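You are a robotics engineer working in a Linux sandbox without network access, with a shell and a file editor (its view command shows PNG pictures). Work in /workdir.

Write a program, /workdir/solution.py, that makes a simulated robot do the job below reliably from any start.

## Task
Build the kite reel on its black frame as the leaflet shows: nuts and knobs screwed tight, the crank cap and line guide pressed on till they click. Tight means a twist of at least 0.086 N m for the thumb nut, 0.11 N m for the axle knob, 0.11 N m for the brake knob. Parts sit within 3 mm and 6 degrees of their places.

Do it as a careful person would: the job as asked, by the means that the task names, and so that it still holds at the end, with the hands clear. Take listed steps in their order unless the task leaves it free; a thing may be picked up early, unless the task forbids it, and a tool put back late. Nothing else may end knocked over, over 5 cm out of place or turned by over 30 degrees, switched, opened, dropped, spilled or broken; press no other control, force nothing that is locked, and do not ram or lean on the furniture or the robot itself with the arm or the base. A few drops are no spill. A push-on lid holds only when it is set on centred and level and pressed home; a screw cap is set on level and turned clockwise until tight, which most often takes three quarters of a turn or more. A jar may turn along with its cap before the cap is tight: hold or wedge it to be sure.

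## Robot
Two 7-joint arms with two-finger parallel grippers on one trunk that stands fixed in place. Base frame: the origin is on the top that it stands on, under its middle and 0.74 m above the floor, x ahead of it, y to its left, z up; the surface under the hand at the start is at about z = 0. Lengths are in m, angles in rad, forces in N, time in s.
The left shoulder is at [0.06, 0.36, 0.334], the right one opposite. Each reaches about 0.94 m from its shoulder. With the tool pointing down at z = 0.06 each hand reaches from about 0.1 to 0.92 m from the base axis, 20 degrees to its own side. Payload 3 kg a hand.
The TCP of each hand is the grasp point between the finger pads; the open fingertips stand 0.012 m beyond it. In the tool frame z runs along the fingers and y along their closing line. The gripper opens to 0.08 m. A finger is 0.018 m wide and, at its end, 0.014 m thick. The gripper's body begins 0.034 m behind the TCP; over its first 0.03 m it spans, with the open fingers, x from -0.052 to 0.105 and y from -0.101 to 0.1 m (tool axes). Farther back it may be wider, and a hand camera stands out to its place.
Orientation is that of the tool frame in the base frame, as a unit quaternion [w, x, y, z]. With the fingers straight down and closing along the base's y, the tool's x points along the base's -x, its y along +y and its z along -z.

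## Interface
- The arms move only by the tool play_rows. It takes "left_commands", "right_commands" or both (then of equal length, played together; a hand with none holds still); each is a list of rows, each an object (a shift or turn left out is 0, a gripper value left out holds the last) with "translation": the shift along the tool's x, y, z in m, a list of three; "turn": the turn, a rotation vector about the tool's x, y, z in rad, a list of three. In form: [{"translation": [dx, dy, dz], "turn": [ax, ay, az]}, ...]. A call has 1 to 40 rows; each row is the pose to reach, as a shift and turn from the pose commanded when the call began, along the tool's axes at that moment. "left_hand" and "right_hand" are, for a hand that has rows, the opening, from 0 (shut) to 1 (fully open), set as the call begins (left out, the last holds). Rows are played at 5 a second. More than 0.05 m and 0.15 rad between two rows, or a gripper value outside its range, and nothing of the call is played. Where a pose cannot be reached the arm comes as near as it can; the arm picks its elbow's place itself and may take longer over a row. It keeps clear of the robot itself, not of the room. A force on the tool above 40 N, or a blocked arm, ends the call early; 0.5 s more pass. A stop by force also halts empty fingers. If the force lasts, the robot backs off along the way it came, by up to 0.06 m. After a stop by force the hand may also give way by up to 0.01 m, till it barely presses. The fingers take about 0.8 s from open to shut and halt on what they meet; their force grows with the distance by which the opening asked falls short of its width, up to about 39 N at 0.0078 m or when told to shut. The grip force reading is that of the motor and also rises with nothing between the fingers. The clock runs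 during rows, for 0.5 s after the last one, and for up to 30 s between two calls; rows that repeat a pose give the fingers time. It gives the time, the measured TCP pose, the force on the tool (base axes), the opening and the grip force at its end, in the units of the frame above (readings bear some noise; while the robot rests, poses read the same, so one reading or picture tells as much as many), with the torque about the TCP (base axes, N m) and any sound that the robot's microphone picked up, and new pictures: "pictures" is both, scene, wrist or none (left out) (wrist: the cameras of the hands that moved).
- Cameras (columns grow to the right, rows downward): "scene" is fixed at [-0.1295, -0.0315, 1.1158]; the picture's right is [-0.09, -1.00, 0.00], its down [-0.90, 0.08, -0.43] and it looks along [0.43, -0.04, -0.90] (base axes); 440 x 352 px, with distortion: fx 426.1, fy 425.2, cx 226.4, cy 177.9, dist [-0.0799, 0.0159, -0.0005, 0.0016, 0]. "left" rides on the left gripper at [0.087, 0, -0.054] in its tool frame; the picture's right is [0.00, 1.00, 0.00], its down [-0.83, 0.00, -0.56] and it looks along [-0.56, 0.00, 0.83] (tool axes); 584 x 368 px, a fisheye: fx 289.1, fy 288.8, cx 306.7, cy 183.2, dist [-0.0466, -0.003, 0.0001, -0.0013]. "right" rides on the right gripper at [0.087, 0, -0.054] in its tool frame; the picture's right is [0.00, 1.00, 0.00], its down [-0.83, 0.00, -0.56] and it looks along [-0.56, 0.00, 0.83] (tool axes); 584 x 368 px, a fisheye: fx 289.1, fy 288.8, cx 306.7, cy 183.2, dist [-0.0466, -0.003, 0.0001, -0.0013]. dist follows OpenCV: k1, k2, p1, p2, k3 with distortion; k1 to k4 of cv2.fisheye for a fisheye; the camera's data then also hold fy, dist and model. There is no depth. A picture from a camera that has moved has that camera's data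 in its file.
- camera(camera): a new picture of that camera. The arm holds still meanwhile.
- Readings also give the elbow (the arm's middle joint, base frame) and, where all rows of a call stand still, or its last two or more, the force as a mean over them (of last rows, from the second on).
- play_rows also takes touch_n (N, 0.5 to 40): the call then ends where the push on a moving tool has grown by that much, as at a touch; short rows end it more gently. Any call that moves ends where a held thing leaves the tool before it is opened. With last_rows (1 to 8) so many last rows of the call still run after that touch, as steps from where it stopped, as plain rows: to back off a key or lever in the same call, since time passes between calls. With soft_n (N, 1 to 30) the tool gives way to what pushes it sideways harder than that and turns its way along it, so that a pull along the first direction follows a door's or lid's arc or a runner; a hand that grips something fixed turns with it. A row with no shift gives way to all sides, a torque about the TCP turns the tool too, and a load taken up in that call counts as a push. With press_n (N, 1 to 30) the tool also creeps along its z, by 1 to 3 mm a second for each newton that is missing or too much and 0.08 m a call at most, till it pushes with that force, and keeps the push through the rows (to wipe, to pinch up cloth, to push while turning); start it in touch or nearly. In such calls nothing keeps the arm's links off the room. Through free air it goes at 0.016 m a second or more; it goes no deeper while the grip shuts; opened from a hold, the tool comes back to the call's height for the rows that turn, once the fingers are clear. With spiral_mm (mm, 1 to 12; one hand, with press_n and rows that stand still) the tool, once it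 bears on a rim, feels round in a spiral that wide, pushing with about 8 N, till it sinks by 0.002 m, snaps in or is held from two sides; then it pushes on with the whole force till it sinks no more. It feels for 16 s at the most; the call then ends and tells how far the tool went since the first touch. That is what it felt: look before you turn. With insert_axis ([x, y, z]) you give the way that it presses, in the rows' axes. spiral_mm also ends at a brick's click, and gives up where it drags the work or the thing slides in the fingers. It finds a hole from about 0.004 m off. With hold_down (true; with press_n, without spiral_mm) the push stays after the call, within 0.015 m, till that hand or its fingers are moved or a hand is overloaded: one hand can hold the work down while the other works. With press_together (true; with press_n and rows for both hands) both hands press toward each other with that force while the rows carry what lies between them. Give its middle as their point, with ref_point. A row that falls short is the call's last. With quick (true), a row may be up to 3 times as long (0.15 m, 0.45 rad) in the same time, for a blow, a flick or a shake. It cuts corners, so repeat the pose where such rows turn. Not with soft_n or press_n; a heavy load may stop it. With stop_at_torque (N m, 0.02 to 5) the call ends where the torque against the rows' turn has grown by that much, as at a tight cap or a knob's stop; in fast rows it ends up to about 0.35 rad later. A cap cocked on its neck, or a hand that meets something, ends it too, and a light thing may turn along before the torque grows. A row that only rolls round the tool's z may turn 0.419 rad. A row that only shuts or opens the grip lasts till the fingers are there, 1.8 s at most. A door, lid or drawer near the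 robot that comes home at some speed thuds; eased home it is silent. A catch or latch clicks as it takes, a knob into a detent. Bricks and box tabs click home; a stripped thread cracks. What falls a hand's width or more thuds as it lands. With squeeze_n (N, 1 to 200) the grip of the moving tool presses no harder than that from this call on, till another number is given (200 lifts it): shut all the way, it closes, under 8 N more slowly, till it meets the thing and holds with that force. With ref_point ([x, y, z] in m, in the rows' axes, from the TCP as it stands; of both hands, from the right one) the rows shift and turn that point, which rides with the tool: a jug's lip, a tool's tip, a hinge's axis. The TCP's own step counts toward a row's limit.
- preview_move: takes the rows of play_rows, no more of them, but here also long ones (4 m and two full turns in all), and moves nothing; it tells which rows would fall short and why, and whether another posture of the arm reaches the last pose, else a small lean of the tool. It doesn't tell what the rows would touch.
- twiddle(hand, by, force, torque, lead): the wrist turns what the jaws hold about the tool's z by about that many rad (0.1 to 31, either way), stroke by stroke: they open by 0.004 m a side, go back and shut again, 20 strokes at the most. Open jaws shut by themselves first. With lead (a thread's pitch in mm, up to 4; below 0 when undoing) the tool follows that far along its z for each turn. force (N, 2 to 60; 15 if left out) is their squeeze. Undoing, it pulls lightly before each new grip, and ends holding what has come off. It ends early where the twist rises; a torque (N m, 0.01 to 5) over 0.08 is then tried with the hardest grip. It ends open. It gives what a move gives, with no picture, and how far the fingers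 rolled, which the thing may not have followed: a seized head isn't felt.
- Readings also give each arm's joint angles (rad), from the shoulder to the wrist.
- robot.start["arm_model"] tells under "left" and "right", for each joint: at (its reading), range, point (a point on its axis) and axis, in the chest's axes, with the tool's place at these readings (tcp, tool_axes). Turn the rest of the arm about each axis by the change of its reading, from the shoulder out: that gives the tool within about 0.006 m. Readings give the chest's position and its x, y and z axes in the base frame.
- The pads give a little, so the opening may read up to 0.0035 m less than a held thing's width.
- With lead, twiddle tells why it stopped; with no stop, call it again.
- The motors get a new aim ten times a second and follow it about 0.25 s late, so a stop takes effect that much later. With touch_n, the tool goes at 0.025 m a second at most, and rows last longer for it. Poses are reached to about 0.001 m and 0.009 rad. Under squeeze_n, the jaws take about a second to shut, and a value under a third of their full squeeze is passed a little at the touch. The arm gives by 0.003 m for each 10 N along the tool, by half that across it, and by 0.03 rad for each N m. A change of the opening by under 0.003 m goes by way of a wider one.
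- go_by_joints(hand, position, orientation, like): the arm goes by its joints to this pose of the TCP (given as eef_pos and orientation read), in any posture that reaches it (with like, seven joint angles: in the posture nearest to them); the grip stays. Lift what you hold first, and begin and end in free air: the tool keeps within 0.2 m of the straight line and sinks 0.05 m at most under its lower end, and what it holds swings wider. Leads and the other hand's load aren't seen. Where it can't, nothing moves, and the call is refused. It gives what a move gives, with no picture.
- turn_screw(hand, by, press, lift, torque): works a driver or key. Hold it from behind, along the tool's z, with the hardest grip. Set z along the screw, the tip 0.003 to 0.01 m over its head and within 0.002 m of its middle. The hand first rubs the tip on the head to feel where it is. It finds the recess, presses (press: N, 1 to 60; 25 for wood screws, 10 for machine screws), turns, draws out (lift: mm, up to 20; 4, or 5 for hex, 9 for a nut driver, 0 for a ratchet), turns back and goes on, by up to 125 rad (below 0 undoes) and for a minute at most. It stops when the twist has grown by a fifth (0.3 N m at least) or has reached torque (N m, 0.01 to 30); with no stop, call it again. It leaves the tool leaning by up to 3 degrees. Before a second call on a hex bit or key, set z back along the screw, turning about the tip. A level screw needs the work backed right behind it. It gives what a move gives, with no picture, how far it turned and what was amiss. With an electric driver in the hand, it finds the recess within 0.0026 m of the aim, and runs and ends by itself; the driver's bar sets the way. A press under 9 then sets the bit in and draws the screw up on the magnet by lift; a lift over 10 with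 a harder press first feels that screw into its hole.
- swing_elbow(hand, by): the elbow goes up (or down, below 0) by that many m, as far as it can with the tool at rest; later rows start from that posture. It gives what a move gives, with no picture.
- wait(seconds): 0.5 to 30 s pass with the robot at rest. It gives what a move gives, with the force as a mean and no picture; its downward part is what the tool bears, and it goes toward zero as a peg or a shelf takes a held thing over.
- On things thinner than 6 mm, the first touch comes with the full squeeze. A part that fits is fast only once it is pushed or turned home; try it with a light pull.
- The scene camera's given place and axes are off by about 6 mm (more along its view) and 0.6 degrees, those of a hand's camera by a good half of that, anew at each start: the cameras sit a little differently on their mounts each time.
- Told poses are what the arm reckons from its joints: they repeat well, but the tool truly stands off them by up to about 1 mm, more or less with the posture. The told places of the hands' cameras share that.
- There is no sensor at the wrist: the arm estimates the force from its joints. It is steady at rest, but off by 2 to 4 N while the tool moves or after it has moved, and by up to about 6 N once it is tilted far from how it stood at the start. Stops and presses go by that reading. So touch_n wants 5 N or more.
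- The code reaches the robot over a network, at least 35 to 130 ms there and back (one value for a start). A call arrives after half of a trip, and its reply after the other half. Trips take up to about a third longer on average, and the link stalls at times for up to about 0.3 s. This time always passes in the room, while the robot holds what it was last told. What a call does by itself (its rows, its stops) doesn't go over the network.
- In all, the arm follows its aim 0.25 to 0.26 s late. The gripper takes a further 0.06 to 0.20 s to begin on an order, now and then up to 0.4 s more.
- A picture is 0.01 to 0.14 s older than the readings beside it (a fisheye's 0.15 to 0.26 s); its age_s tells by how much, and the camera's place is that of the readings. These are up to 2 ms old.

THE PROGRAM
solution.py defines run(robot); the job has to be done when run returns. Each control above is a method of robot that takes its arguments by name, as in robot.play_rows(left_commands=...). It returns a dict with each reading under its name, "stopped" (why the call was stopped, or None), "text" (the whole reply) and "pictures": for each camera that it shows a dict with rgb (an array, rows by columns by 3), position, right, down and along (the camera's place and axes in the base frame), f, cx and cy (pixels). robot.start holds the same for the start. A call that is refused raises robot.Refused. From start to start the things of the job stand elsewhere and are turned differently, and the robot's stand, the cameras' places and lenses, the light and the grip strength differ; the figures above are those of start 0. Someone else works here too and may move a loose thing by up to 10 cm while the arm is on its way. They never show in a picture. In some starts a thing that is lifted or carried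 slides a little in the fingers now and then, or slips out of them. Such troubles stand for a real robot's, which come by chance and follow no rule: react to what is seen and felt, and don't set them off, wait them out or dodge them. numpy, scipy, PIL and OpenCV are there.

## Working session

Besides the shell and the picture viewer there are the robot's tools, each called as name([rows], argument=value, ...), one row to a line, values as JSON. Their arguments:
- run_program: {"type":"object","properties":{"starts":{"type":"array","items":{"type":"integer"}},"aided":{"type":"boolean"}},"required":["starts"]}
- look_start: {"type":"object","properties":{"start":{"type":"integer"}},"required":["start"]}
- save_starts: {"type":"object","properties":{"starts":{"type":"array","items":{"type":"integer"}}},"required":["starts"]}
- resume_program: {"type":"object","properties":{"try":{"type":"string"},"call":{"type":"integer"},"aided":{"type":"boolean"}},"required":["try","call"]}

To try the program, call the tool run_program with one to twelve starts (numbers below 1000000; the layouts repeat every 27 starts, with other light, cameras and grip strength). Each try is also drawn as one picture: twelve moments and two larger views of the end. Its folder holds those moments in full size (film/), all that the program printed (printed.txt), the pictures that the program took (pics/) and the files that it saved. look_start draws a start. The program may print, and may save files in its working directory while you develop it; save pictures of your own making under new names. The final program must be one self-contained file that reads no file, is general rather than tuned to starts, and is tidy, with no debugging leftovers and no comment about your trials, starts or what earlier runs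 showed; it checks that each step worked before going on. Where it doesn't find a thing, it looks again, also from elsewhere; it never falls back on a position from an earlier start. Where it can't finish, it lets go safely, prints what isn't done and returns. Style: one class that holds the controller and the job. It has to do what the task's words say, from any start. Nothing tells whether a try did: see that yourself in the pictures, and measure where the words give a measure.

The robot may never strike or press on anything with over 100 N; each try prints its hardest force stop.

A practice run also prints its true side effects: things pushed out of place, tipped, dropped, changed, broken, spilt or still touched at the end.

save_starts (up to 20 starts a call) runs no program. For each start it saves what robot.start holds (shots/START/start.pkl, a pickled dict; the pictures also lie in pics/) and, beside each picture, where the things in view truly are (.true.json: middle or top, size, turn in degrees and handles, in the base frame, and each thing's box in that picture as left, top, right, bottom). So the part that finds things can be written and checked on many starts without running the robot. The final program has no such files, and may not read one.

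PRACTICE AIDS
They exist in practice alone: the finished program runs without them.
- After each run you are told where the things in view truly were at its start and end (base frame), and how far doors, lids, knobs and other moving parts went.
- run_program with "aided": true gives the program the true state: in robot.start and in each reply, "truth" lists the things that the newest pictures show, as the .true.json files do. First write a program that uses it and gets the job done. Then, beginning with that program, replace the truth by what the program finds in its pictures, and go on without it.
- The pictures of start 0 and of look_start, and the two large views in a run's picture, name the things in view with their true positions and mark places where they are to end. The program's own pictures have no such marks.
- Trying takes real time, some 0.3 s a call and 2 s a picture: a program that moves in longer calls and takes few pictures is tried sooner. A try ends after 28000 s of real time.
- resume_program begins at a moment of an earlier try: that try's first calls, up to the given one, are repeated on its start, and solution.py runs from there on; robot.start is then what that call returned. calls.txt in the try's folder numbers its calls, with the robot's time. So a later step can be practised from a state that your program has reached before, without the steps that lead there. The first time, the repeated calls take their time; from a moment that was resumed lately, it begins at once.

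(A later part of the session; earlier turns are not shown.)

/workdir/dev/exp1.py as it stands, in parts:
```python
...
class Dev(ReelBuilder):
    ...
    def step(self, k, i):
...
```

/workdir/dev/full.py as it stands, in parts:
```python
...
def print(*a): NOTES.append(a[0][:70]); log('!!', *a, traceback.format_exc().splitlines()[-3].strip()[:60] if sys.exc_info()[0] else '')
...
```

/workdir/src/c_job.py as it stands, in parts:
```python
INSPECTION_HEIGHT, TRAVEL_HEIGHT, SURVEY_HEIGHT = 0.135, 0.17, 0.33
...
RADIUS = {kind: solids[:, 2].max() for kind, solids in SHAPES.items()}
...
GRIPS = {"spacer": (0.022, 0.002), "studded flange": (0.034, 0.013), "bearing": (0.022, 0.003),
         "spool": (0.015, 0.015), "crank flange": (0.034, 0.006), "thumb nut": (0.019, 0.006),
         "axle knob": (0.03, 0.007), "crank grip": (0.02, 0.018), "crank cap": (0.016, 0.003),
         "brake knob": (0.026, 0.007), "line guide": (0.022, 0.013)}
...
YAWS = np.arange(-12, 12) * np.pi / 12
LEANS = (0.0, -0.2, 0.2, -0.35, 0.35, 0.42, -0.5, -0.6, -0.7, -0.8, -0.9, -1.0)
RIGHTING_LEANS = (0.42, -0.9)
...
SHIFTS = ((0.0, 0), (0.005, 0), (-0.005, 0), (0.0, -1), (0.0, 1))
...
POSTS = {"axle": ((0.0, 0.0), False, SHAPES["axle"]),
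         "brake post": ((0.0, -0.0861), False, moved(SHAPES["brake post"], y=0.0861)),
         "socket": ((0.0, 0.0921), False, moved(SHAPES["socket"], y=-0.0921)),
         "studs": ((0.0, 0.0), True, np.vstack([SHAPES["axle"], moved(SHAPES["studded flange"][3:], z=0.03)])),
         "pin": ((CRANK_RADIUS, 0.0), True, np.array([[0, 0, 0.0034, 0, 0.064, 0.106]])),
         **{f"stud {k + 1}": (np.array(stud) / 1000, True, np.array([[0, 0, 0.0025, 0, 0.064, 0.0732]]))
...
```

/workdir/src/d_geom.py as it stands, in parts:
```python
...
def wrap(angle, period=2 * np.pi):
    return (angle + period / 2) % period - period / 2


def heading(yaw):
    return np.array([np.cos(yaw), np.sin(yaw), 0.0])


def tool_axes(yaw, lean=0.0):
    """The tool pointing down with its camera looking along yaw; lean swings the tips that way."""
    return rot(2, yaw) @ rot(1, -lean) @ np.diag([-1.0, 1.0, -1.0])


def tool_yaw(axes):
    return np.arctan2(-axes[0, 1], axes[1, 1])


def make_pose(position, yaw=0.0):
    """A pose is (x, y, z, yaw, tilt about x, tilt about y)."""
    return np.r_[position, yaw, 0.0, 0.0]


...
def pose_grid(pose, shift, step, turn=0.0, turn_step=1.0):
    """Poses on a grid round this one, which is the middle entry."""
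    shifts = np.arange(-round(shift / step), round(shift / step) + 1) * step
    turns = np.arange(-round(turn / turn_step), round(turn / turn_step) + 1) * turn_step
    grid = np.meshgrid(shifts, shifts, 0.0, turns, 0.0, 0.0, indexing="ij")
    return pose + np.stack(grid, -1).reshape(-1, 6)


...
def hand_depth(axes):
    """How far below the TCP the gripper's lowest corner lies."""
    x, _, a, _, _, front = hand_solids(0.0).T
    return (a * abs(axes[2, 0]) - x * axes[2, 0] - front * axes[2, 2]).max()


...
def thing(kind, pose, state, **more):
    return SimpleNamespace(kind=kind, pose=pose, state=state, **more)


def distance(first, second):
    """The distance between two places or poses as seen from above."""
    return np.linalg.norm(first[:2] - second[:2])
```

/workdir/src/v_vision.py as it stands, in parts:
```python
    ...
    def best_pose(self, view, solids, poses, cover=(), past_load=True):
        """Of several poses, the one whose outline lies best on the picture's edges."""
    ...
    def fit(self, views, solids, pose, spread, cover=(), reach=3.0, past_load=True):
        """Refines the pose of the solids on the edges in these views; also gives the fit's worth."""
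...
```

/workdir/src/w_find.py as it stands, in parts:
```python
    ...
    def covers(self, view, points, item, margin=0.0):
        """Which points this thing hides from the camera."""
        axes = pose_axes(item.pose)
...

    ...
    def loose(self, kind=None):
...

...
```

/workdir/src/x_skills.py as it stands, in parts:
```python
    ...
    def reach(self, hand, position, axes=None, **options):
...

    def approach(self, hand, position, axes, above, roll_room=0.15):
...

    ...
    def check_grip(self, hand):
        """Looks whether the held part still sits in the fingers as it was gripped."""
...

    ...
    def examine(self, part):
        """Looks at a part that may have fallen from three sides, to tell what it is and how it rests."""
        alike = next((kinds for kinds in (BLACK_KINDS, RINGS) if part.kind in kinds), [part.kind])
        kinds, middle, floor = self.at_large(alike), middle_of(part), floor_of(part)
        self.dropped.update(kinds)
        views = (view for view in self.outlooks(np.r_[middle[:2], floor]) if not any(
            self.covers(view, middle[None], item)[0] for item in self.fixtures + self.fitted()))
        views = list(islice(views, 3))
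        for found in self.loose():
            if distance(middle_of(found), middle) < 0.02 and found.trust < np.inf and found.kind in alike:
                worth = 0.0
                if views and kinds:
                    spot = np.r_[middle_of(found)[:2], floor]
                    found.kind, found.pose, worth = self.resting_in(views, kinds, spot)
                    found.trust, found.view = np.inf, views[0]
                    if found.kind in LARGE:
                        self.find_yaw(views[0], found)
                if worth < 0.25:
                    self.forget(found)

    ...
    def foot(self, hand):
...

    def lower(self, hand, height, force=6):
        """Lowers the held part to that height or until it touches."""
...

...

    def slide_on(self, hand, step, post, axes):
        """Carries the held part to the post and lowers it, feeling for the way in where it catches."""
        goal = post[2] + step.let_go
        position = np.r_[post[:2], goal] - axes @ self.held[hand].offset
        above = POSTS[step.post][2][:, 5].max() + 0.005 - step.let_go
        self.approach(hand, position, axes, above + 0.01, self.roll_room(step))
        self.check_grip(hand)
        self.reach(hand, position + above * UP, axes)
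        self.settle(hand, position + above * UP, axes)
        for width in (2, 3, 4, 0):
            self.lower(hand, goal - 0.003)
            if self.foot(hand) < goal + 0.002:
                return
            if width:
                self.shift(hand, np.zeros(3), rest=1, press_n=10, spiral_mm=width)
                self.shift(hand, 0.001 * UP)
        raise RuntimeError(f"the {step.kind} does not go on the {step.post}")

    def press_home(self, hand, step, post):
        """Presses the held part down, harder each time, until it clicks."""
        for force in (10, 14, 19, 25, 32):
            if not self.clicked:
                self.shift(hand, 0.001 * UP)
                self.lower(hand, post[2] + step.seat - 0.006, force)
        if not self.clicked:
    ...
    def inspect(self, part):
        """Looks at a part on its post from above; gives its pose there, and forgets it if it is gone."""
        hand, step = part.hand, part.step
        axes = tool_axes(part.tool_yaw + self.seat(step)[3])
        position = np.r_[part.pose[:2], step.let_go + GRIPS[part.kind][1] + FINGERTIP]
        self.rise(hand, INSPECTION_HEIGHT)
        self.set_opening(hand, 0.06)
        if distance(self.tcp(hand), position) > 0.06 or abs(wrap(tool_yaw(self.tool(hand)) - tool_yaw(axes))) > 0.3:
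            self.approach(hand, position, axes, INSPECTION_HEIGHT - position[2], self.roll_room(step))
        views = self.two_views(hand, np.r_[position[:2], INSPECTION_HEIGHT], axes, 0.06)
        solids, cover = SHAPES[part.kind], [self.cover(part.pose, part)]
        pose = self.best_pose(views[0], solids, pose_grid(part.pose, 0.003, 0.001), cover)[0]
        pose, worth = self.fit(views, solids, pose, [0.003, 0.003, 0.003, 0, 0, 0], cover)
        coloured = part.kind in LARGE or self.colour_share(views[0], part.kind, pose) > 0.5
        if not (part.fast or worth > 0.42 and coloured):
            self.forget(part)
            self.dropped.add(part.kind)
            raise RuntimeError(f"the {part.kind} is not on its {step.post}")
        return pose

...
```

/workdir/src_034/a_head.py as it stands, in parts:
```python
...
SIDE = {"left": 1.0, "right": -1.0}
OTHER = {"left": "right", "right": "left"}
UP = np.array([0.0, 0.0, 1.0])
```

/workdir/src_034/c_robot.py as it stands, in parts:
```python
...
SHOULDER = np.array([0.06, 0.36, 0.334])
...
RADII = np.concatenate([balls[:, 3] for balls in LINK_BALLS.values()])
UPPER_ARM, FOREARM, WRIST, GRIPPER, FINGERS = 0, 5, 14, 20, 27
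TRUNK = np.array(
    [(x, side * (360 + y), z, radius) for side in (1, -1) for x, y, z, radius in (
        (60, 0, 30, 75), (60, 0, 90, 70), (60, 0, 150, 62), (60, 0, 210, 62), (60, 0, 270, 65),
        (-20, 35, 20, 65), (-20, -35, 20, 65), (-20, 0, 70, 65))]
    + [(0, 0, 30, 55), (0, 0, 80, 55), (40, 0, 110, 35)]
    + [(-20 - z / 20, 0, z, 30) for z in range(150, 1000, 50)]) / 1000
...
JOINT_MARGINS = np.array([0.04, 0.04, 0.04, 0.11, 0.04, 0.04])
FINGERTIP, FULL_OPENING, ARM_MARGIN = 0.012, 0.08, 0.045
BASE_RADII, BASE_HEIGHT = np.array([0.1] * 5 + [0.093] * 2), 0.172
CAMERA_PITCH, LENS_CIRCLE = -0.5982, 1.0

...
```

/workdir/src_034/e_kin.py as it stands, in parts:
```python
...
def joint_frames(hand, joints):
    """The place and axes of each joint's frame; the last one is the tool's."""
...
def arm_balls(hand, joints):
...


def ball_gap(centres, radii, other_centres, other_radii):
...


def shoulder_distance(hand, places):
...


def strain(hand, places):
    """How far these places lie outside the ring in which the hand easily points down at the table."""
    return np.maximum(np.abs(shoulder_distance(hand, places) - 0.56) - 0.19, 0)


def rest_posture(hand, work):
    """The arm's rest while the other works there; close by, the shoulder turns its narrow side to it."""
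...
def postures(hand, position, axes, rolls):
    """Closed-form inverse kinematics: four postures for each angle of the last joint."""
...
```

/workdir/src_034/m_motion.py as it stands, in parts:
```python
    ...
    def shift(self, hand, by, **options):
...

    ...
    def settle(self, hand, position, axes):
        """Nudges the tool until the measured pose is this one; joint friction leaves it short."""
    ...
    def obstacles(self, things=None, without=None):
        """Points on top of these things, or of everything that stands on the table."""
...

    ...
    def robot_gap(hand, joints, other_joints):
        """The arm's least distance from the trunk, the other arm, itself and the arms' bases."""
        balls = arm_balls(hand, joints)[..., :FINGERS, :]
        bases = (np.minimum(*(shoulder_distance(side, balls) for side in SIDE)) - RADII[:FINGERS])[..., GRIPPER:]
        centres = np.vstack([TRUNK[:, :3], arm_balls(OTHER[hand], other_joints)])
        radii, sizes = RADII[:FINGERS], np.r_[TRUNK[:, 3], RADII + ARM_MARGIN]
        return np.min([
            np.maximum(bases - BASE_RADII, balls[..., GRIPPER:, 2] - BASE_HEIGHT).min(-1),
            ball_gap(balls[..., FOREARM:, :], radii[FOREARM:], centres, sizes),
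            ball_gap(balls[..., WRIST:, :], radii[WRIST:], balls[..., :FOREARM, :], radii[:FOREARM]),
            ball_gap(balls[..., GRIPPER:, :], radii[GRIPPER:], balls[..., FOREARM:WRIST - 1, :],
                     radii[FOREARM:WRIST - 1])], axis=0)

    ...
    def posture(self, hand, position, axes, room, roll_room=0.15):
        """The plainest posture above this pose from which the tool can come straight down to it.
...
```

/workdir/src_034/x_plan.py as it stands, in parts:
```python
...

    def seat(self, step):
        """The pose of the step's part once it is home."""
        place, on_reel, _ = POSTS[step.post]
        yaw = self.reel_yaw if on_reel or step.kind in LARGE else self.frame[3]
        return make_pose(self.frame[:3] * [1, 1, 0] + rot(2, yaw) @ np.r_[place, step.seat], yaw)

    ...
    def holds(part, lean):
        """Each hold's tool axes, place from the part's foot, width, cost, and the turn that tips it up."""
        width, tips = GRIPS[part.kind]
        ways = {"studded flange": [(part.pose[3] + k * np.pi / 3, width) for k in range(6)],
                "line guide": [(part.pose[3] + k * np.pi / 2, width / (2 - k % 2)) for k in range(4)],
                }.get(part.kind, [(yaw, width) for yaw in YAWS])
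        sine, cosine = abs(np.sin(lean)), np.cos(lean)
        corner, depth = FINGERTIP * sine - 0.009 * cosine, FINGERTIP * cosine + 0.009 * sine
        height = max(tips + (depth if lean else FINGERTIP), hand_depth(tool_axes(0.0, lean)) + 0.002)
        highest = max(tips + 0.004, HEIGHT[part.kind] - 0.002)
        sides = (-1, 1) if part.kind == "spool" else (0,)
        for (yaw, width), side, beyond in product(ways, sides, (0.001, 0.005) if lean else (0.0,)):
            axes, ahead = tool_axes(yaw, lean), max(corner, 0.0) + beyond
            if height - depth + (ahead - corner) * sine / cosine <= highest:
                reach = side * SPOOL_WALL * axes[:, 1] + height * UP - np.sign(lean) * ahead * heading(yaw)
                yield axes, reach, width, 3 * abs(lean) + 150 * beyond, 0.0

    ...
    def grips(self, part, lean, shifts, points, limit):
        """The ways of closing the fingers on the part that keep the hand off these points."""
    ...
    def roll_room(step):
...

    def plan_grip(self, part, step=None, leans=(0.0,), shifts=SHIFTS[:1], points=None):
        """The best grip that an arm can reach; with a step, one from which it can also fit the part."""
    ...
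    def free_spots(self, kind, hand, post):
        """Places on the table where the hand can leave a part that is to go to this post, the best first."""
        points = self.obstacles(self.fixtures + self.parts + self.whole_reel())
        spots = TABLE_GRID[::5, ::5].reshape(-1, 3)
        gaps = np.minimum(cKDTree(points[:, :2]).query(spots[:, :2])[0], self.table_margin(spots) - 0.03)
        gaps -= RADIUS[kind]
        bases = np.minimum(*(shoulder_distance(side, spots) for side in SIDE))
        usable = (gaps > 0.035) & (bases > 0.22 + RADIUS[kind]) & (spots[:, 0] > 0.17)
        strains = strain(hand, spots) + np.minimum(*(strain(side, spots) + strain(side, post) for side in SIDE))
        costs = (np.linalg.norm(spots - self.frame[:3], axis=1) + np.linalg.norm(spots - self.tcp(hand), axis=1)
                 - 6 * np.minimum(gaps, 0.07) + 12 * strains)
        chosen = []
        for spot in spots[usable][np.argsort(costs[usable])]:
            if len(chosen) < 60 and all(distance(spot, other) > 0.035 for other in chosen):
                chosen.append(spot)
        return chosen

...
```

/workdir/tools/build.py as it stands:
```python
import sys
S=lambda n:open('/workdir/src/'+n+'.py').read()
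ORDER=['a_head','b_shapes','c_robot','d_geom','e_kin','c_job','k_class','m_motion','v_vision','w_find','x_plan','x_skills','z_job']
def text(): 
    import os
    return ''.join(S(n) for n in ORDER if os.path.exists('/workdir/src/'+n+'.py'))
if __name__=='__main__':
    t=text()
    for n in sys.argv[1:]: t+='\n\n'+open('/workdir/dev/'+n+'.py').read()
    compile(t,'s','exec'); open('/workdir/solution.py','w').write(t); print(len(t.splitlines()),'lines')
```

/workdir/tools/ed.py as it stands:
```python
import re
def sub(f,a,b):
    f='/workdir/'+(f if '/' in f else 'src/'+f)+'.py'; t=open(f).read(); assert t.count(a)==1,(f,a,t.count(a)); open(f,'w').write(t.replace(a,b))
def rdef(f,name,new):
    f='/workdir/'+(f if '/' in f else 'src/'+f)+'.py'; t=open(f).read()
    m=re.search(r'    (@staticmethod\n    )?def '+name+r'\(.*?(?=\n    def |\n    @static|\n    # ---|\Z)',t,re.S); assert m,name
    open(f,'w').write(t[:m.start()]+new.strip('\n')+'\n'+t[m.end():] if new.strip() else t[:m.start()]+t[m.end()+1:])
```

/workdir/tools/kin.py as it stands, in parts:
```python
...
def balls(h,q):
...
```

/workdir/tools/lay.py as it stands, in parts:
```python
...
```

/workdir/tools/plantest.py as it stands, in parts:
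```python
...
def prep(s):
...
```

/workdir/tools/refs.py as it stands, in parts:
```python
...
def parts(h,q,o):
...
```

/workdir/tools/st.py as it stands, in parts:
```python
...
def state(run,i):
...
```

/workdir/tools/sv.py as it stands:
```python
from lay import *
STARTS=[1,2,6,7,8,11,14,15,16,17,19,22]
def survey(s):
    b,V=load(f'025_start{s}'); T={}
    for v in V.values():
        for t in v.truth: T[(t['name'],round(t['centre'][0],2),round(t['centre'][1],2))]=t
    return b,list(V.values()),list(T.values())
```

```bash
cd /workdir/tools; export OMP_NUM_THREADS=1; cat > _a.py <<'EOF'
from ed import *
sub('c_robot','''BASE_RADII, BASE_HEIGHT = np.array([0.1] * 5 + [0.093] * 2), 0.172
''','''
# The arm keeps the gripper's edges, which run along its y, out of a cylinder round each arm's base.
BASE_RADIUS, BASE_HEIGHT = 0.104, 0.157
HAND_EDGES = np.array([(x, y, z) for x, half, z in (
    (9, 54, 12), (-9, 54, 12), (24, 100, -34), (-24, 100, -34), (33, 103, -50), (-33, 103, -50),
    (33, 103, -100), (-33, 103, -100), (-52, 12, -46), (-52, 12, -85), (96, 12, -48), (108, 12, -60))
    for y in np.linspace(-half, half, 3 + 2 * (half // 25))]) / 1000

''')
sub('m_motion','''        balls = arm_balls(hand, joints)[..., :FINGERS, :]
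        bases = (np.minimum(*(shoulder_distance(side, balls) for side in SIDE)) - RADII[:FINGERS])[..., GRIPPER:]
''','''        balls, (place, axes) = arm_balls(hand, joints)[..., :FINGERS, :], joint_frames(hand, joints)[6]
        edges = place[..., None, :] + HAND_EDGES @ axes.swapaxes(-1, -2)
''')
sub('m_motion','''            np.maximum(bases - BASE_RADII, balls[..., GRIPPER:, 2] - BASE_HEIGHT).min(-1),
''','''            4 * np.maximum(base_distance(edges) - BASE_RADIUS, edges[..., 2] - BASE_HEIGHT).min(-1),
''')
sub('e_kin','''def strain(hand''','''def base_distance(places):
    return np.minimum(*(shoulder_distance(hand, places) for hand in SIDE))


def strain(hand''')
sub('x_plan','''        bases = np.minimum(*(shoulder_distance(side, spots) for side in SIDE))
        usable = (gaps > 0.035) & (bases > 0.22 + RADIUS[kind]) & (spots[:, 0] > 0.17)
''','''        usable = (gaps > 0.035) & (base_distance(spots) > 0.22 + RADIUS[kind]) & (spots[:, 0] > 0.17)
''')
sub('x_plan','''        width, tips = GRIPS[part.kind]
        ways = {''','''        width, tips = GRIPS[part.kind]
        x, y = part.pose[:2] - SHOULDER[:2] * [1, np.sign(part.pose[1])]
        yaws = wrap(YAWS + np.arctan2(y, x)) if lean else YAWS
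        tips = 0.0015 if lean and tips < 0.004 else tips
        ways = {''')
sub('x_plan','''[(yaw, width) for yaw in YAWS])
        sine''','''[(yaw, width) for yaw in yaws])
        sine''')
sub('x_plan','hand_depth(tool_axes(0.0, lean)) + 0.002)','hand_depth(tool_axes(0.0, lean)) + 0.0012)')
sub('x_plan','(0.001, 0.005) if lean else','(0.001, 0.003, 0.005) if lean else')
sub('c_job','-0.9, -1.0)','-0.9, -0.96, -1.0)')
sub('x_skills','self.covers(view, middle[None], item)','self.covers(view, middle[None] + 0.005 * UP, item)')
sub('x_plan','''    def seat(self, step):
        """The pose of the step's part once it is home."""
        place, on_reel, _ = POSTS[step.post]
        yaw = self.reel_yaw if on_reel''','''    def seat(self, step, turn=0.0):
        """The pose of the step's part once it is home, should the reel turn on by so much."""
        place, on_reel, _ = POSTS[step.post]
        yaw = self.reel_yaw + turn if on_reel''')
sub('x_skills','''        pose = self.best_pose(views[0], solids, pose_grid(part.pose, 0.003, 0.001), cover)[0]
        pose, worth = self.fit(views, solids, pose, [0.003, 0.003, 0.003, 0, 0, 0], cover)
''','''        turns = np.arange(-3, 4) * 0.035 if POSTS[step.post][1] else [0.0]
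        poses = [pose_grid(part.pose + self.seat(step, turn) - self.seat(step), 0.003, 0.001) for turn in turns]
        pose = self.best_pose(views[0], solids, np.vstack(poses), cover)[0]
        pose, worth = self.fit(views, solids, pose, [0.003, 0.003, 0.003, 0, 0, 0], cover)
''')
rdef('x_skills','slide_on','''
    def slide_on(self, hand, step, post, axes):
        """Carries the held part to the post and lowers it, feeling for the way in where it catches.

        A nut is lifted for each new try, since rubbing it on its stud would turn the reel away.
        """
        goal, above = post[2] + step.let_go, POSTS[step.post][2][:, 5].max() + 0.005 - step.let_go
        position = np.r_[post[:2], goal] - axes @ self.held[hand].offset
        self.approach(hand, position, axes, above + 0.01, self.roll_room(step))
        self.check_grip(hand)
        is_nut = step.kind == "thumb nut"
        for attempt in range(8 if is_nut else 4):
            if is_nut or not attempt:
                start = position + above * UP + 0.002 * bool(attempt) * heading(2.4 * attempt)
                self.reach(hand, start, axes)
                self.settle(hand, start, axes)
            else:
                self.shift(hand, np.zeros(3), rest=1, press_n=10, spiral_mm=attempt + 1)
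                self.shift(hand, 0.001 * UP)
            self.lower(hand, goal - 0.003)
            if self.foot(hand) < goal + (0.0012 if is_nut else 0.002):
                return
        raise RuntimeError(f"the {step.kind} does not go on the {step.post}")
''')
EOF
python3 _a.py; cd ..; python3 tools/build.py; cat tools/plantest.py | head -50; grep -n "shoulder_distance" src/*.py; grep -n "ready\|!!" runs/034_start99/log.txt runs/034_start87/log.txt | cut -c1-600
```

```text
1956 lines
from lay import *
import time
from sv import survey, STARTS
def full_truth():
    D={}
    for s,T in TR.items():
        for t in T: D.setdefault(s%27,{}).setdefault((t['name'],round(t['centre'][0],2),round(t['centre'][1],2)),t)
    for s in STARTS:
        for t in survey(s)[2]: D[s].setdefault((t['name'],round(t['centre'][0],2),round(t['centre'][1],2)),t)
    return {s:list(d.values()) for s,d in D.items()}
import os
if not os.path.exists('/workdir/dev/layouts.pkl'): pickle.dump(full_truth(),open('/workdir/dev/layouts.pkl','wb'))
TR.update(pickle.load(open('/workdir/dev/layouts.pkl','rb')))
def prep(s):
    b=world(s); b.fixtures.pop(0); b.frame=make_pose(b.A); b.reel_yaw=BUILDING_YAW
    b.fixtures.sort(key=lambda f:(FRAME_KINDS+('stand','leaflet')).index(f.kind))
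    y=TABLE_GRID[...,1]-b.A[1]; x=TABLE_GRID[...,0]
    b.edge_distance=np.maximum(0,np.min([y+.65,.65-y,x+.08,b.A[0]+.42-x],0))
    for h in SIDE: b.reading=dict(b.reading,**{h+'_joint angles':PARKED.tolist()})
    return b
def desc(p,pl): return f'{p.kind}({p.pose[0]:.2f},{p.pose[1]:.2f})'+(f'{pl.hand[0]}{pl.lean:+.2f} c{pl.cost:.1f}' if pl else ' NONE')
if __name__=='__main__':
  for s in map(int,sys.argv[1:]):
    b=prep(s); t0=time.time(); out=[]; n=len(b.parts)
    pts=b.obstacles(b.fixtures+b.whole_reel())
    for p in b.loose():
        if p.kind not in LARGE+('spacer',) and distance(p.pose,b.frame)<.2 and not b.plan_grip(p,points=pts):
            pl=b.plan_grip(p,leans=LEANS); out.append('PRE '+desc(p,pl))
            if pl: b.forget(p)
    for st in STEPS:
        if st.kind=="brake knob": b.turned_reel(np.pi)
        P=b.loose(st.kind); f=thing(st.kind,b.seat(st),'fitted',step=st)
        if P:
            o=[(pl,p) for p in P if (pl:=b.plan_grip(p,st))]
            if o:
                pl,p=min(o,key=lambda e:e[0].cost)
                if pl.cost>3: out.append('ok '+desc(p,pl))
            else:
                p=P[0]; out.append(desc(p,b.plan_grip(p,leans=LEANS)))
            b.forget(p)
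        b.parts.append(f)
    print(s,n,'; '.join(out),f'[{time.time()-t0:.0f}s]',flush=True)
src/e_kin.py:38:def shoulder_distance(hand, places):
src/e_kin.py:43:    return np.minimum(*(shoulder_distance(hand, places) for hand in SIDE))
src/e_kin.py:48:    return np.maximum(np.abs(shoulder_distance(hand, places) - 0.56) - 0.19, 0)
runs/034_start99/log.txt:3:ready ['stand', 'leaflet'] [('spacer', 62, 241, np.float64(0.9)), ('spool', 221, 427, np.float64(1.1)), ('bearing', 128, -70, np.float64(1.2)), ('thumb nut', 71, -95, np.float64(1.1)), ('thumb nut', 54, -245, np.float64(0.8)), ('line guide', 32, 151, np.float64(0.7)), ('crank cap', 139, 31, np.float64(1.0)), ('crank grip', 175, -17, np.float64(1.0)), ('bearing', 173, -90, np.float64(1.1)), ('brake knob', 336, -148, np.float64(1.4)), ('studded flange', 275, 239, np.float64(1.0)), ('crank flange', 260, -323, np.float64(1.2)), ('thumb nut', 442, -283, np.float64(1.3)), 
runs/034_start99/log.txt:33:!! Trying again: the right hand was stopped on its way. File "solution.py", line 1235, in reach
runs/034_start99/log.txt:38:!! Trying again: the left arm finds no way to its goal. File "solution.py", line 1240, in approach
runs/034_start99/log.txt:42:!! Trying again: the right hand was stopped on its way. File "solution.py", line 1235, in reach
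runs/034_start99/log.txt:46:!! Trying again: the right hand was stopped on its way. File "solution.py", line 1235, in reach
runs/034_start99/log.txt:51:!! Trying again: the left arm finds no way to its goal. File "solution.py", line 1240, in approach
runs/034_start99/log.txt:55:!! Trying again: the right hand was stopped on its way. File "solution.py", line 1235, in reach
runs/034_start99/log.txt:60:!! Trying again: the left arm finds no way to its goal. File "solution.py", line 1240, in approach
runs/034_start99/log.txt:64:!! Trying again: the right hand was stopped on its way. File "solution.py", line 1235, in reach
runs/034_start99/log.txt:65:!! Giving up: dev limit. Not done: spacer, studded flange, bearing, spool, crank flange, bearing, thumb nut, thumb nut, thumb nut, axle knob, crank grip, crank cap, brake knob, line guide. if self.n_setbacks > MAX_SETBACKS: self.n_setbacks = -9; rai
runs/034_start87/log.txt:3:ready ['stand', 'leaflet'] [('bearing', 131, 242, np.float64(1.1)), ('crank cap', 132, 199, np.float64(1.2)), ('spool', 401, 379, np.float64(1.2)), ('bearing', 31, -249, np.float64(1.0)), ('crank grip', 282, 305, np.float64(0.8)), ('spacer', 139, 70, np.float64(1.1)), ('thumb nut', 251, -85, np.float64(1.3)), ('brake knob', 395, -85, np.float64(1.4)), ('line guide', 185, -125, np.float64(0.9)), ('studded flange', 327, 168, np.float64(1.1)), ('axle knob', 449, -526, np.float64(1.1)), ('thumb nut', 471, -430, np.float64(1.4)), ('crank flange', 358, -383, np.float64(1.1
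runs/034_start87/log.txt:56:!! Trying again: the right hand was stopped on its way. File "solution.py", line 1235, in reach
runs/034_start87/log.txt:69:!! Trying again: the bearing is no longer where it was. File "solution.py", line 1365, in find_again
runs/034_start87/log.txt:73:!! Trying again: the left arm finds no way to its goal. File "solution.py", line 1240, in approach
runs/034_start87/log.txt:77:!! Trying again: the left arm finds no way to its goal. File "solution.py", line 1240, in approach
runs/034_start87/log.txt:81:!! Trying again: the left arm finds no way to its goal. File "solution.py", line 1240, in approach
runs/034_start87/log.txt:85:!! Trying again: the left arm finds no way to its goal. File "solution.py", line 1240, in approach
runs/034_start87/log.txt:89:!! Trying again: the left arm finds no way to its goal. File "solution.py", line 1240, in approach
runs/034_start87/log.txt:93:!! Trying again: the left arm finds no way to its goal. File "solution.py", line 1240, in approach
runs/034_start87/log.txt:94:!! Giving up: dev limit. Not done: bearing, spool, crank flange, bearing, thumb nut, thumb nut, thumb nut, axle knob, crank grip, crank cap, brake knob, line guide. if self.n_setbacks > MAX_SETBACKS: self.n_setbacks = -9; rai
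```

```bash
cd /workdir/tools; export OMP_NUM_THREADS=1; cat st.py; sed -n 28,64p ../runs/034_start99/log.txt | cut -c1-200; sed -n 50,80p ../runs/034_start87/log.txt | cut -c1-200; ls ../runs/034_start99/*.pkl ../runs/034_start87/*.pkl
```

```text
from off import *
def state(run,i):
    first,n,d=pickle.load(open(f'/workdir/runs/{run}/state{i}.pkl','rb'))
    b=None
    for k,name,a,r in replies(run):
        if r=='refused': continue
        if name=='start':
            s=r if 'arm_model' in r else dict(r,arm_model=pickle.load(open('/workdir/shots/0/start.pkl','rb'))['arm_model'])
            b=ReelBuilder(SimpleNamespace(start=s))
        if k>n: break
        if 'left_eef_pos' in r: b.reading=r
    b.__dict__.update(d); b.setbacks=[]
    for p in b.parts:
        if hasattr(p,'step'): p.step=STEPS[p.step]
    return b
saved 0 251
== step 0 spacer #251 t394 r335
 search spacer #251 t394 r335
 pick spacer [ 65.07 240.06   0.     0.  ] right yaw 75 lean 0.42 open 0.08 #263 t419 r370
   #274 play_rows {} [ 89.2 232.5  92. ] F [-0.2, 0.0, -0.2] T [-0.07, -0.2, 0.0] w 0.0801 right hand out of reach, approached as far as the arm can: row 2 (row 2: the arm would meet the robot's body;
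!! Trying again: the right hand was stopped on its way. File "solution.py", line 1235, in reach
== step 0 spacer #275 t453 r383
 pick spacer [ 65.07 240.06   0.     0.  ] left yaw -105 lean -0.8 open 0.08 #275 t453 r404
   REFUSED go_by_joints it found no way there; nothing moved
   #286 play_rows {} [191.5 368.5 117.8] F [1.1, 0.6, -3.0] T [0.07, 0.08, 0.08] w 0.0796 left hand out of reach, approached as far as the arm can: row 4 (row 4: the arm would meet the robot's body; s
!! Trying again: the left arm finds no way to its goal. File "solution.py", line 1240, in approach
== step 0 spacer #287 t494 r420
 pick spacer [ 65.07 240.06   0.     0.  ] right yaw -105 lean -0.8 open 0.08 #287 t494 r444
   #301 play_rows {} [ 87.9 226.6  49.6] F [-1.1, 0.3, 0.5] T [-0.14, -0.39, -0.13] w 0.0801 right hand out of reach, approached as far as the arm can: row 2 (row 2: the arm would meet the robot's bod
!! Trying again: the right hand was stopped on its way. File "solution.py", line 1235, in reach
== step 0 spacer #302 t537 r461
 pick spacer [ 65.07 240.06   0.     0.  ] right yaw 75 lean 0.42 open 0.08 #302 t537 r490
   #315 play_rows {} [ 88.7 232.2  91.4] F [0.5, 1.4, 0.1] T [-0.2, -0.11, -0.1] w 0.0801 right hand out of reach, approached as far as the arm can: row 2 (row 2: the arm would meet the robot's body; 
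!! Trying again: the right hand was stopped on its way. File "solution.py", line 1235, in reach
== step 0 spacer #316 t579 r507
 pick spacer [ 65.07 240.06   0.     0.  ] left yaw -105 lean -0.8 open 0.08 #316 t579 r536
   REFUSED go_by_joints it found no way there; nothing moved
   #327 play_rows {} [191.7 368.8 118. ] F [1.6, 0.3, -2.7] T [0.16, 0.13, 0.02] w 0.0796 left hand out of reach, approached as far as the arm can: row 4 (row 4: the arm would meet the robot's body; s
!! Trying again: the left arm finds no way to its goal. File "solution.py", line 1240, in approach
== step 0 spacer #328 t625 r551
 pick spacer [ 65.07 240.06   0.     0.  ] right yaw -105 lean -0.8 open 0.08 #328 t625 r584
   #342 play_rows {} [ 87.7 226.3  49. ] F [-2.6, 0.8, -0.7] T [-0.02, -0.33, -0.4] w 0.0801 right hand out of reach, approached as far as the arm can: row 2 (row 2: the arm would meet the robot's bod
!! Trying again: the right hand was stopped on its way. File "solution.py", line 1235, in reach
== step 0 spacer #343 t674 r601
 pick spacer [ 65.07 240.06   0.     0.  ] left yaw -105 lean -0.8 open 0.08 #343 t674 r630
   REFUSED go_by_joints it found no way there; nothing moved
   #354 play_rows {} [191.7 368.9 118. ] F [1.8, 0.3, -2.1] T [0.17, 0.02, 0.0] w 0.0796 left hand out of reach, approached as far as the arm can: row 4 (row 4: the arm would meet the robot's body; sh
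!! Trying again: the left arm finds no way to its goal. File "solution.py", line 1240, in approach
== step 0 spacer #355 t724 r648
 pick spacer [ 65.07 240.06   0.     0.  ] right yaw 75 lean 0.42 open 0.08 #355 t724 r672
   #368 play_rows {} [ 88.6 232.8  92. ] F [0.6, 0.6, -0.5] T [-0.13, -0.01, -0.19] w 0.0801 right hand out of reach, approached as far as the arm can: row 2 (row 2: the arm would meet the robot's bod
!! Trying again: the right hand was stopped on its way. File "solution.py", line 1235, in reach
    fit inspect [275, 279] [ 0.23 -0.37 -0.35  0.  ] 0.76
  fitted studded flange [336.44 -60.06  29.65] ([0.335, -0.06, 0.052], [0.03, 0.074], -50.0, 0) #279 t386 r318
saved 2 279
== step 2 bearing #279 t386 r318
 pick bearing [131.18 242.07   0.     0.  ] right yaw 90 lean 0.35 open 0.036 #279 t386 r330
   #290 play_rows {} [130.5 241.3  92.8] F [-1.0, 0.4, 1.2] T [-0.04, -0.09, 0.1] w 0.0356 right hand out of reach, approached as far as the arm can: row 2 (row 2: the arm would meet the robot's body;
!! Trying again: the right hand was stopped on its way. File "solution.py", line 1235, in reach
== step 2 bearing #291 t410 r339
 pick bearing [131.18 242.07   0.     0.  ] left yaw -60 lean -0.9 open 0.036 #291 t410 r351
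    fit find_again [302, 306] [-0.16 -0.09  0.04  0.  ] 0.83
   #315 play_rows {'touch_n': 10} [134.1 238.   17.2] F [-1.7, -3.3, -0.8] T [0.6, -0.16, -0.16] w 0.0357 
  held [131.73 242.12   0.     0.  ] ([0.132, 0.242, 0.004], 100.0) offset [-11.03   0.    14.98] seen 0.0 w 0.0202 #318 t458 r374
 put aside #318 t458 r374
   #325 play_rows {'touch_n': 6} [362.7 144.5  17.7] F [0.2, -0.9, -1.9] T [-0.11, 0.19, -0.24] w 0.0202 stopped in row 8 (left hand): TOUCH
    fit measure_post [339, 343] [ 0.2  -0.24  0.47  0.  ] 0.86
    fit measure_post [339, 343] [-0.3   0.27  0.49  0.  ] 0.86
    fit measure_post [339, 343] [-0.3   0.27  0.49  0.  ] 0.86
  post axle [1.2  0.77 0.49 0.  ] #343 t491 r398
 pick bearing [359.74 138.81   0.     0.  ] right yaw -30 lean 0.0 open 0.036 #343 t491 r398
!! Trying again: the bearing is no longer where it was. File "solution.py", line 1365, in find_again
== step 2 bearing #356 t505 r407
 pick bearing [  30.85 -248.51    0.      0.  ] left yaw 60 lean -0.9 open 0.08 #356 t505 r429
   #365 play_rows {} [  11.6 -231.7  167. ] F [-2.0, -1.6, 0.6] T [0.06, -0.06, -0.24] w 0.08 left hand out of reach, approached as far as the arm can: row 1 (row 1: the arm would meet the robot's bod
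!! Trying again: the left arm finds no way to its goal. File "solution.py", line 1240, in approach
== step 2 bearing #366 t547 r446
 pick bearing [  30.85 -248.51    0.      0.  ] left yaw 60 lean -0.9 open 0.08 #366 t547 r471
   #369 play_rows {} [  11.8 -231.8  167.3] F [-0.6, -1.5, -0.7] T [-0.11, -0.09, -0.35] w 0.08 left hand out of reach, approached as far as the arm can: row 1 (row 1: the arm would meet the robot's b
!! Trying again: the left arm finds no way to its goal. File "solution.py", line 1240, in approach
== step 2 bearing #370 t573 r479
 pick bearing [  30.85 -248.51    0.      0.  ] left yaw 60 lean -0.9 open 0.08 #370 t573 r505
   #373 play_rows {} [  11.6 -231.8  167.2] F [0.1, -1.3, -1.0] T [-0.21, 0.17, -0.28] w 0.08 left hand out of reach, approached as far as the arm can: row 1 (row 1: the arm would meet the robot's bod
../runs/034_start87/replies.pkl
../runs/034_start87/state0.pkl
../runs/034_start87/state1.pkl
../runs/034_start87/state2.pkl
../runs/034_start99/replies.pkl
../runs/034_start99/state0.pkl
```

```bash
cd /workdir/tools; export OMP_NUM_THREADS=1; cat > t11.py <<'EOF'
from st import *
import time
for run,i,kind,y in (('034_start99',0,'spacer',.24),('034_start99',0,'thumb nut',-.245),('034_start87',2,'bearing',-.249),('034_start87',2,'bearing',.242)):
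    b=state(run,i); P=b.loose(kind)
    if not P: b.parts.append(thing(kind,make_pose([.0635,.2405,0]),'loose',trust=1)); P=b.loose(kind)
    p=min(P,key=lambda p:abs(p.pose[1]-y)); print(kind,p.pose[:2],base_distance(p.pose))
    for k in range(3):
        t0=time.time(); pl=b.plan_grip(p,leans=LEANS,shifts=SHIFTS)
        if not pl: print('  NONE'); break
        pos=p.pose[:3]+pl.reach; f=b.posture(pl.hand,pos,pl.axes,cKDTree(b.obstacles()))
        print('  ',pl.hand,'yaw',round(np.degrees(tool_yaw(pl.axes))),'lean',pl.lean,'open',pl.opening,'cost',round(pl.cost,1),pos*1000,f[0],f'{time.time()-t0:.0f}s')
        b.setbacks.append((pl.hand,pos,pl.axes))
EOF
python3 t11.py; python3 - <<'EOF'
from plantest import *
for s in range(27):
    b=prep(s)
    print(s,[(p.kind,*(p.pose[:2]*1000).round().astype(int).tolist(),int(1000*base_distance(p.pose))) for p in b.loose() if base_distance(p.pose)<.15+RADIUS[p.kind]-.01])
EOF
```

```text
spacer [0.06 0.24] 0.11955124424279322
  NONE
thumb nut [ 0.05 -0.25] 0.11512465269423865
   right yaw 78 lean -0.96 open 0.033 cost 6.8 [  55.85 -235.58   20.25] [ 0.54 -0.52  1.06  2.92  0.39  1.55 -0.3 ] 47s
   left yaw 78 lean -0.96 open 0.08 cost 11.2 [  81.78 -241.06   20.25] [1.04 0.36 0.5  2.15 2.68 0.27 0.15] 53s
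   right yaw 78 lean -0.96 open 0.033 cost 12.8 [  55.85 -235.58   20.25] [ 0.54 -0.52  1.06  2.92  0.39  1.55 -0.3 ] 56s
bearing [ 0.03 -0.25] 0.1152341597402106
  NONE
bearing [0.13 0.24] 0.13774384867971695
   right yaw 91 lean 0.42 open 0.036 cost 2.3 [131.2  241.07  16.13] [ 1.24  0.31  0.2   2.3   0.04  0.12 -0.2 ] 16s
   left yaw -59 lean -0.9 open 0.028999999999999998 cost 4.4 [133.66 237.96  16.01] [ 1.04 -0.29 -0.01  2.92 -0.    1.42  0.  ] 19s
   right yaw 121 lean 0.42 open 0.036 cost 4.5 [131.69 241.21  16.13] [ 1.45  0.31  0.01  2.19  0.72  0.39 -1.3 ] 16s
0 []
1 [('axle knob', 192, -414, 142), ('thumb nut', 80, -235, 126)]
2 []
3 []
4 []
5 []
6 [('bearing', 132, 242, 138), ('bearing', 30, -247, 116)]
7 [('thumb nut', 165, -283, 130)]
8 [('thumb nut', 119, -237, 136)]
9 [('studded flange', 186, 525, 207)]Traceback (most recent call last):
  File "<stdin>", line 3, in <module>
  File "/workdir/tools/plantest.py", line 15, in prep
    b=world(s); b.fixtures.pop(0); b.frame=make_pose(b.A); b.reel_yaw=BUILDING_YAW
                                                     ^^^
AttributeError: 'ReelBuilder' object has no attribute 'A'
```

```bash
cd /workdir/tools; export OMP_NUM_THREADS=1; cat > t12.py <<'EOF'
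from st import *
import time
def why(b,hand,position,axes,room):
    rolls = np.arange(*b.limits[6], 0.05)
    joints = np.array([postures(hand, np.r_[position[:2], z], axes, rolls) for z in np.linspace(max(position[2], TRAVEL_HEIGHT), position[2], 4)])
    margins = np.minimum(joints - b.limits[:, 0], b.limits[:, 1] - joints)
    margins = np.nan_to_num(margins - np.r_[JOINT_MARGINS, .15], nan=-1.0)
    either = margins.reshape(4, -1, 2, 7).max(2).min(0).repeat(2, 0)
    margins = np.minimum(margins[0], either)
    usable = (margins > 0).all(1) & (np.ptp(joints[..., 4], axis=0) < 1.5)
    if not usable.any():
        k=margins.min(1).argmax(); return f'joints j{margins[k].argmin()+1} {margins[k].min():.2f}'
    joints=joints[:,usable]; balls=arm_balls(hand,joints[-1])
    tg=(room.query(balls[:, :GRIPPER])[0] - RADII[:GRIPPER]).min(1)-.01
    B=arm_balls(hand,joints)[...,:FINGERS,:]; r=RADII[:FINGERS]
    g=dict(table=tg,trunk=ball_gap(B[...,FOREARM:,:],r[FOREARM:],TRUNK[:,:3],TRUNK[:,3]).min(0),
      other=ball_gap(B[...,FOREARM:,:],r[FOREARM:],arm_balls(OTHER[hand],rest_posture(OTHER[hand],position)),RADII+ARM_MARGIN).min(0),
      all=b.robot_gap(hand,joints,rest_posture(OTHER[hand],position)).min(0))
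    k=np.min(list(g.values()),0).argmax()
    return ' '.join(f'{n} {v[k]*1000:.0f}' for n,v in g.items())
for run,i,kind,y in (('034_start99',0,'spacer',.24),('034_start87',2,'bearing',-.249)):
    b=state(run,i); P=b.loose(kind)
    p=min(P,key=lambda p:abs(p.pose[1]-y)); print(kind,p.pose[:2],base_distance(p.pose),[(q.kind,q.pose[:2]) for q in b.loose() if 0<distance(q.pose,p.pose)<.15])
    room=cKDTree(b.obstacles()); pts=b.obstacles(without=p)
    for lean in (.42,.5,-.8,-.9,-.96,-1.0):
        for g in b.grips(p,lean,SHIFTS,pts,99):
            pos=p.pose[:3]+g.reach; E=pos+HAND_EDGES@g.axes.T; gap=base_distance(E).min()-BASE_RADIUS
            if gap>-.002: print('  ',lean,'yaw',round(np.degrees(tool_yaw(g.axes))),'open',round(g.opening,3),f'base {gap*1000:.1f}',pos*1000,'| L',why(b,'left',pos,g.axes,room),'| R',why(b,'right',pos,g.axes,room))
EOF
python3 t12.py | cut -c1-200
```

```text
Traceback (most recent call last):
  File "/workdir/tools/t12.py", line 23, in <module>
    p=min(P,key=lambda p:abs(p.pose[1]-y)); print(kind,p.pose[:2],base_distance(p.pose),[(q.kind,q.pose[:2]) for q in b.loose() if 0<distance(q.pose,p.pose)<.15])
ValueError: min() iterable argument is empty
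```

```bash
cd /workdir/tools; export OMP_NUM_THREADS=1; sed -i 's/    p=min(P,key=lambda p:abs(p.pose\[1\]-y)); print/    if not P: b.parts.append(thing(kind,make_pose([.065,.24,0]),"loose",trust=1)); P=b.loose(kind)\n    p=min(P,key=lambda p:abs(p.pose[1]-y)); print/' t12.py; python3 t12.py | cut -c1-200
```

```text
spacer [0.07 0.24] 0.12010412149464314 [('line guide', array([0.03, 0.15])), ('bearing', array([0.06, 0.24])), ('crank cap', array([0.18, 0.16]))]
   0.42 yaw 107 open 0.08 base -1.7 [ 42.64 227.76  16.13] | L joints j6 -0.25 | R table 50 trunk 21 other 20 all -7
   0.42 yaw 77 open 0.08 base -1.7 [ 88.3  229.66  16.13] | L joints j4 -0.24 | R table 54 trunk 0 other 20 all -7
   0.5 yaw 107 open 0.08 base -0.7 [ 41.44 231.58  19.95] | L joints j4 -0.20 | R table 49 trunk 16 other 22 all -3
   0.5 yaw 77 open 0.08 base -0.7 [ 89.18 233.56  19.95] | L joints j4 -0.19 | R table 52 trunk 23 other 22 all -3
bearing [ 0.03 -0.25] 0.1152341597402106 []
   -0.9 yaw 90 open 0.08 base -0.9 [   5.89 -241.56   16.01] | L table 80 trunk -17 other 14 all -17 | R table 80 trunk -17 other 236 all -17
   -0.9 yaw 120 open 0.08 base -0.9 [  49.21 -230.23   16.01] | L table 87 trunk -12 other 14 all -12 | R table 87 trunk -12 other 264 all -12
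   -0.96 yaw 90 open 0.036 base -1.8 [  30.88 -242.85   17.42] | L joints j5 -0.09 | R table 55 trunk -19 other 224 all -19
   -0.96 yaw 105 open 0.036 base 1.2 [  29.42 -243.03   17.42] | L table 81 trunk -32 other 12 all -32 | R table 81 trunk -32 other 245 all -32
   -0.96 yaw 105 open 0.08 base 2.0 [  53.6  -236.71   17.42] | L table 60 trunk -28 other 14 all -28 | R table 60 trunk -28 other 231 all -28
   -0.96 yaw 105 open 0.08 base 2.0 [   5.23 -249.35   17.42] | L table 86 trunk -24 other 14 all -24 | R table 86 trunk -24 other 258 all -24
   -0.96 yaw 120 open 0.036 base -1.8 [  28.05 -243.59   17.42] | L table 85 trunk -7 other 11 all -7 | R table 85 trunk -1 other 278 all -7
```

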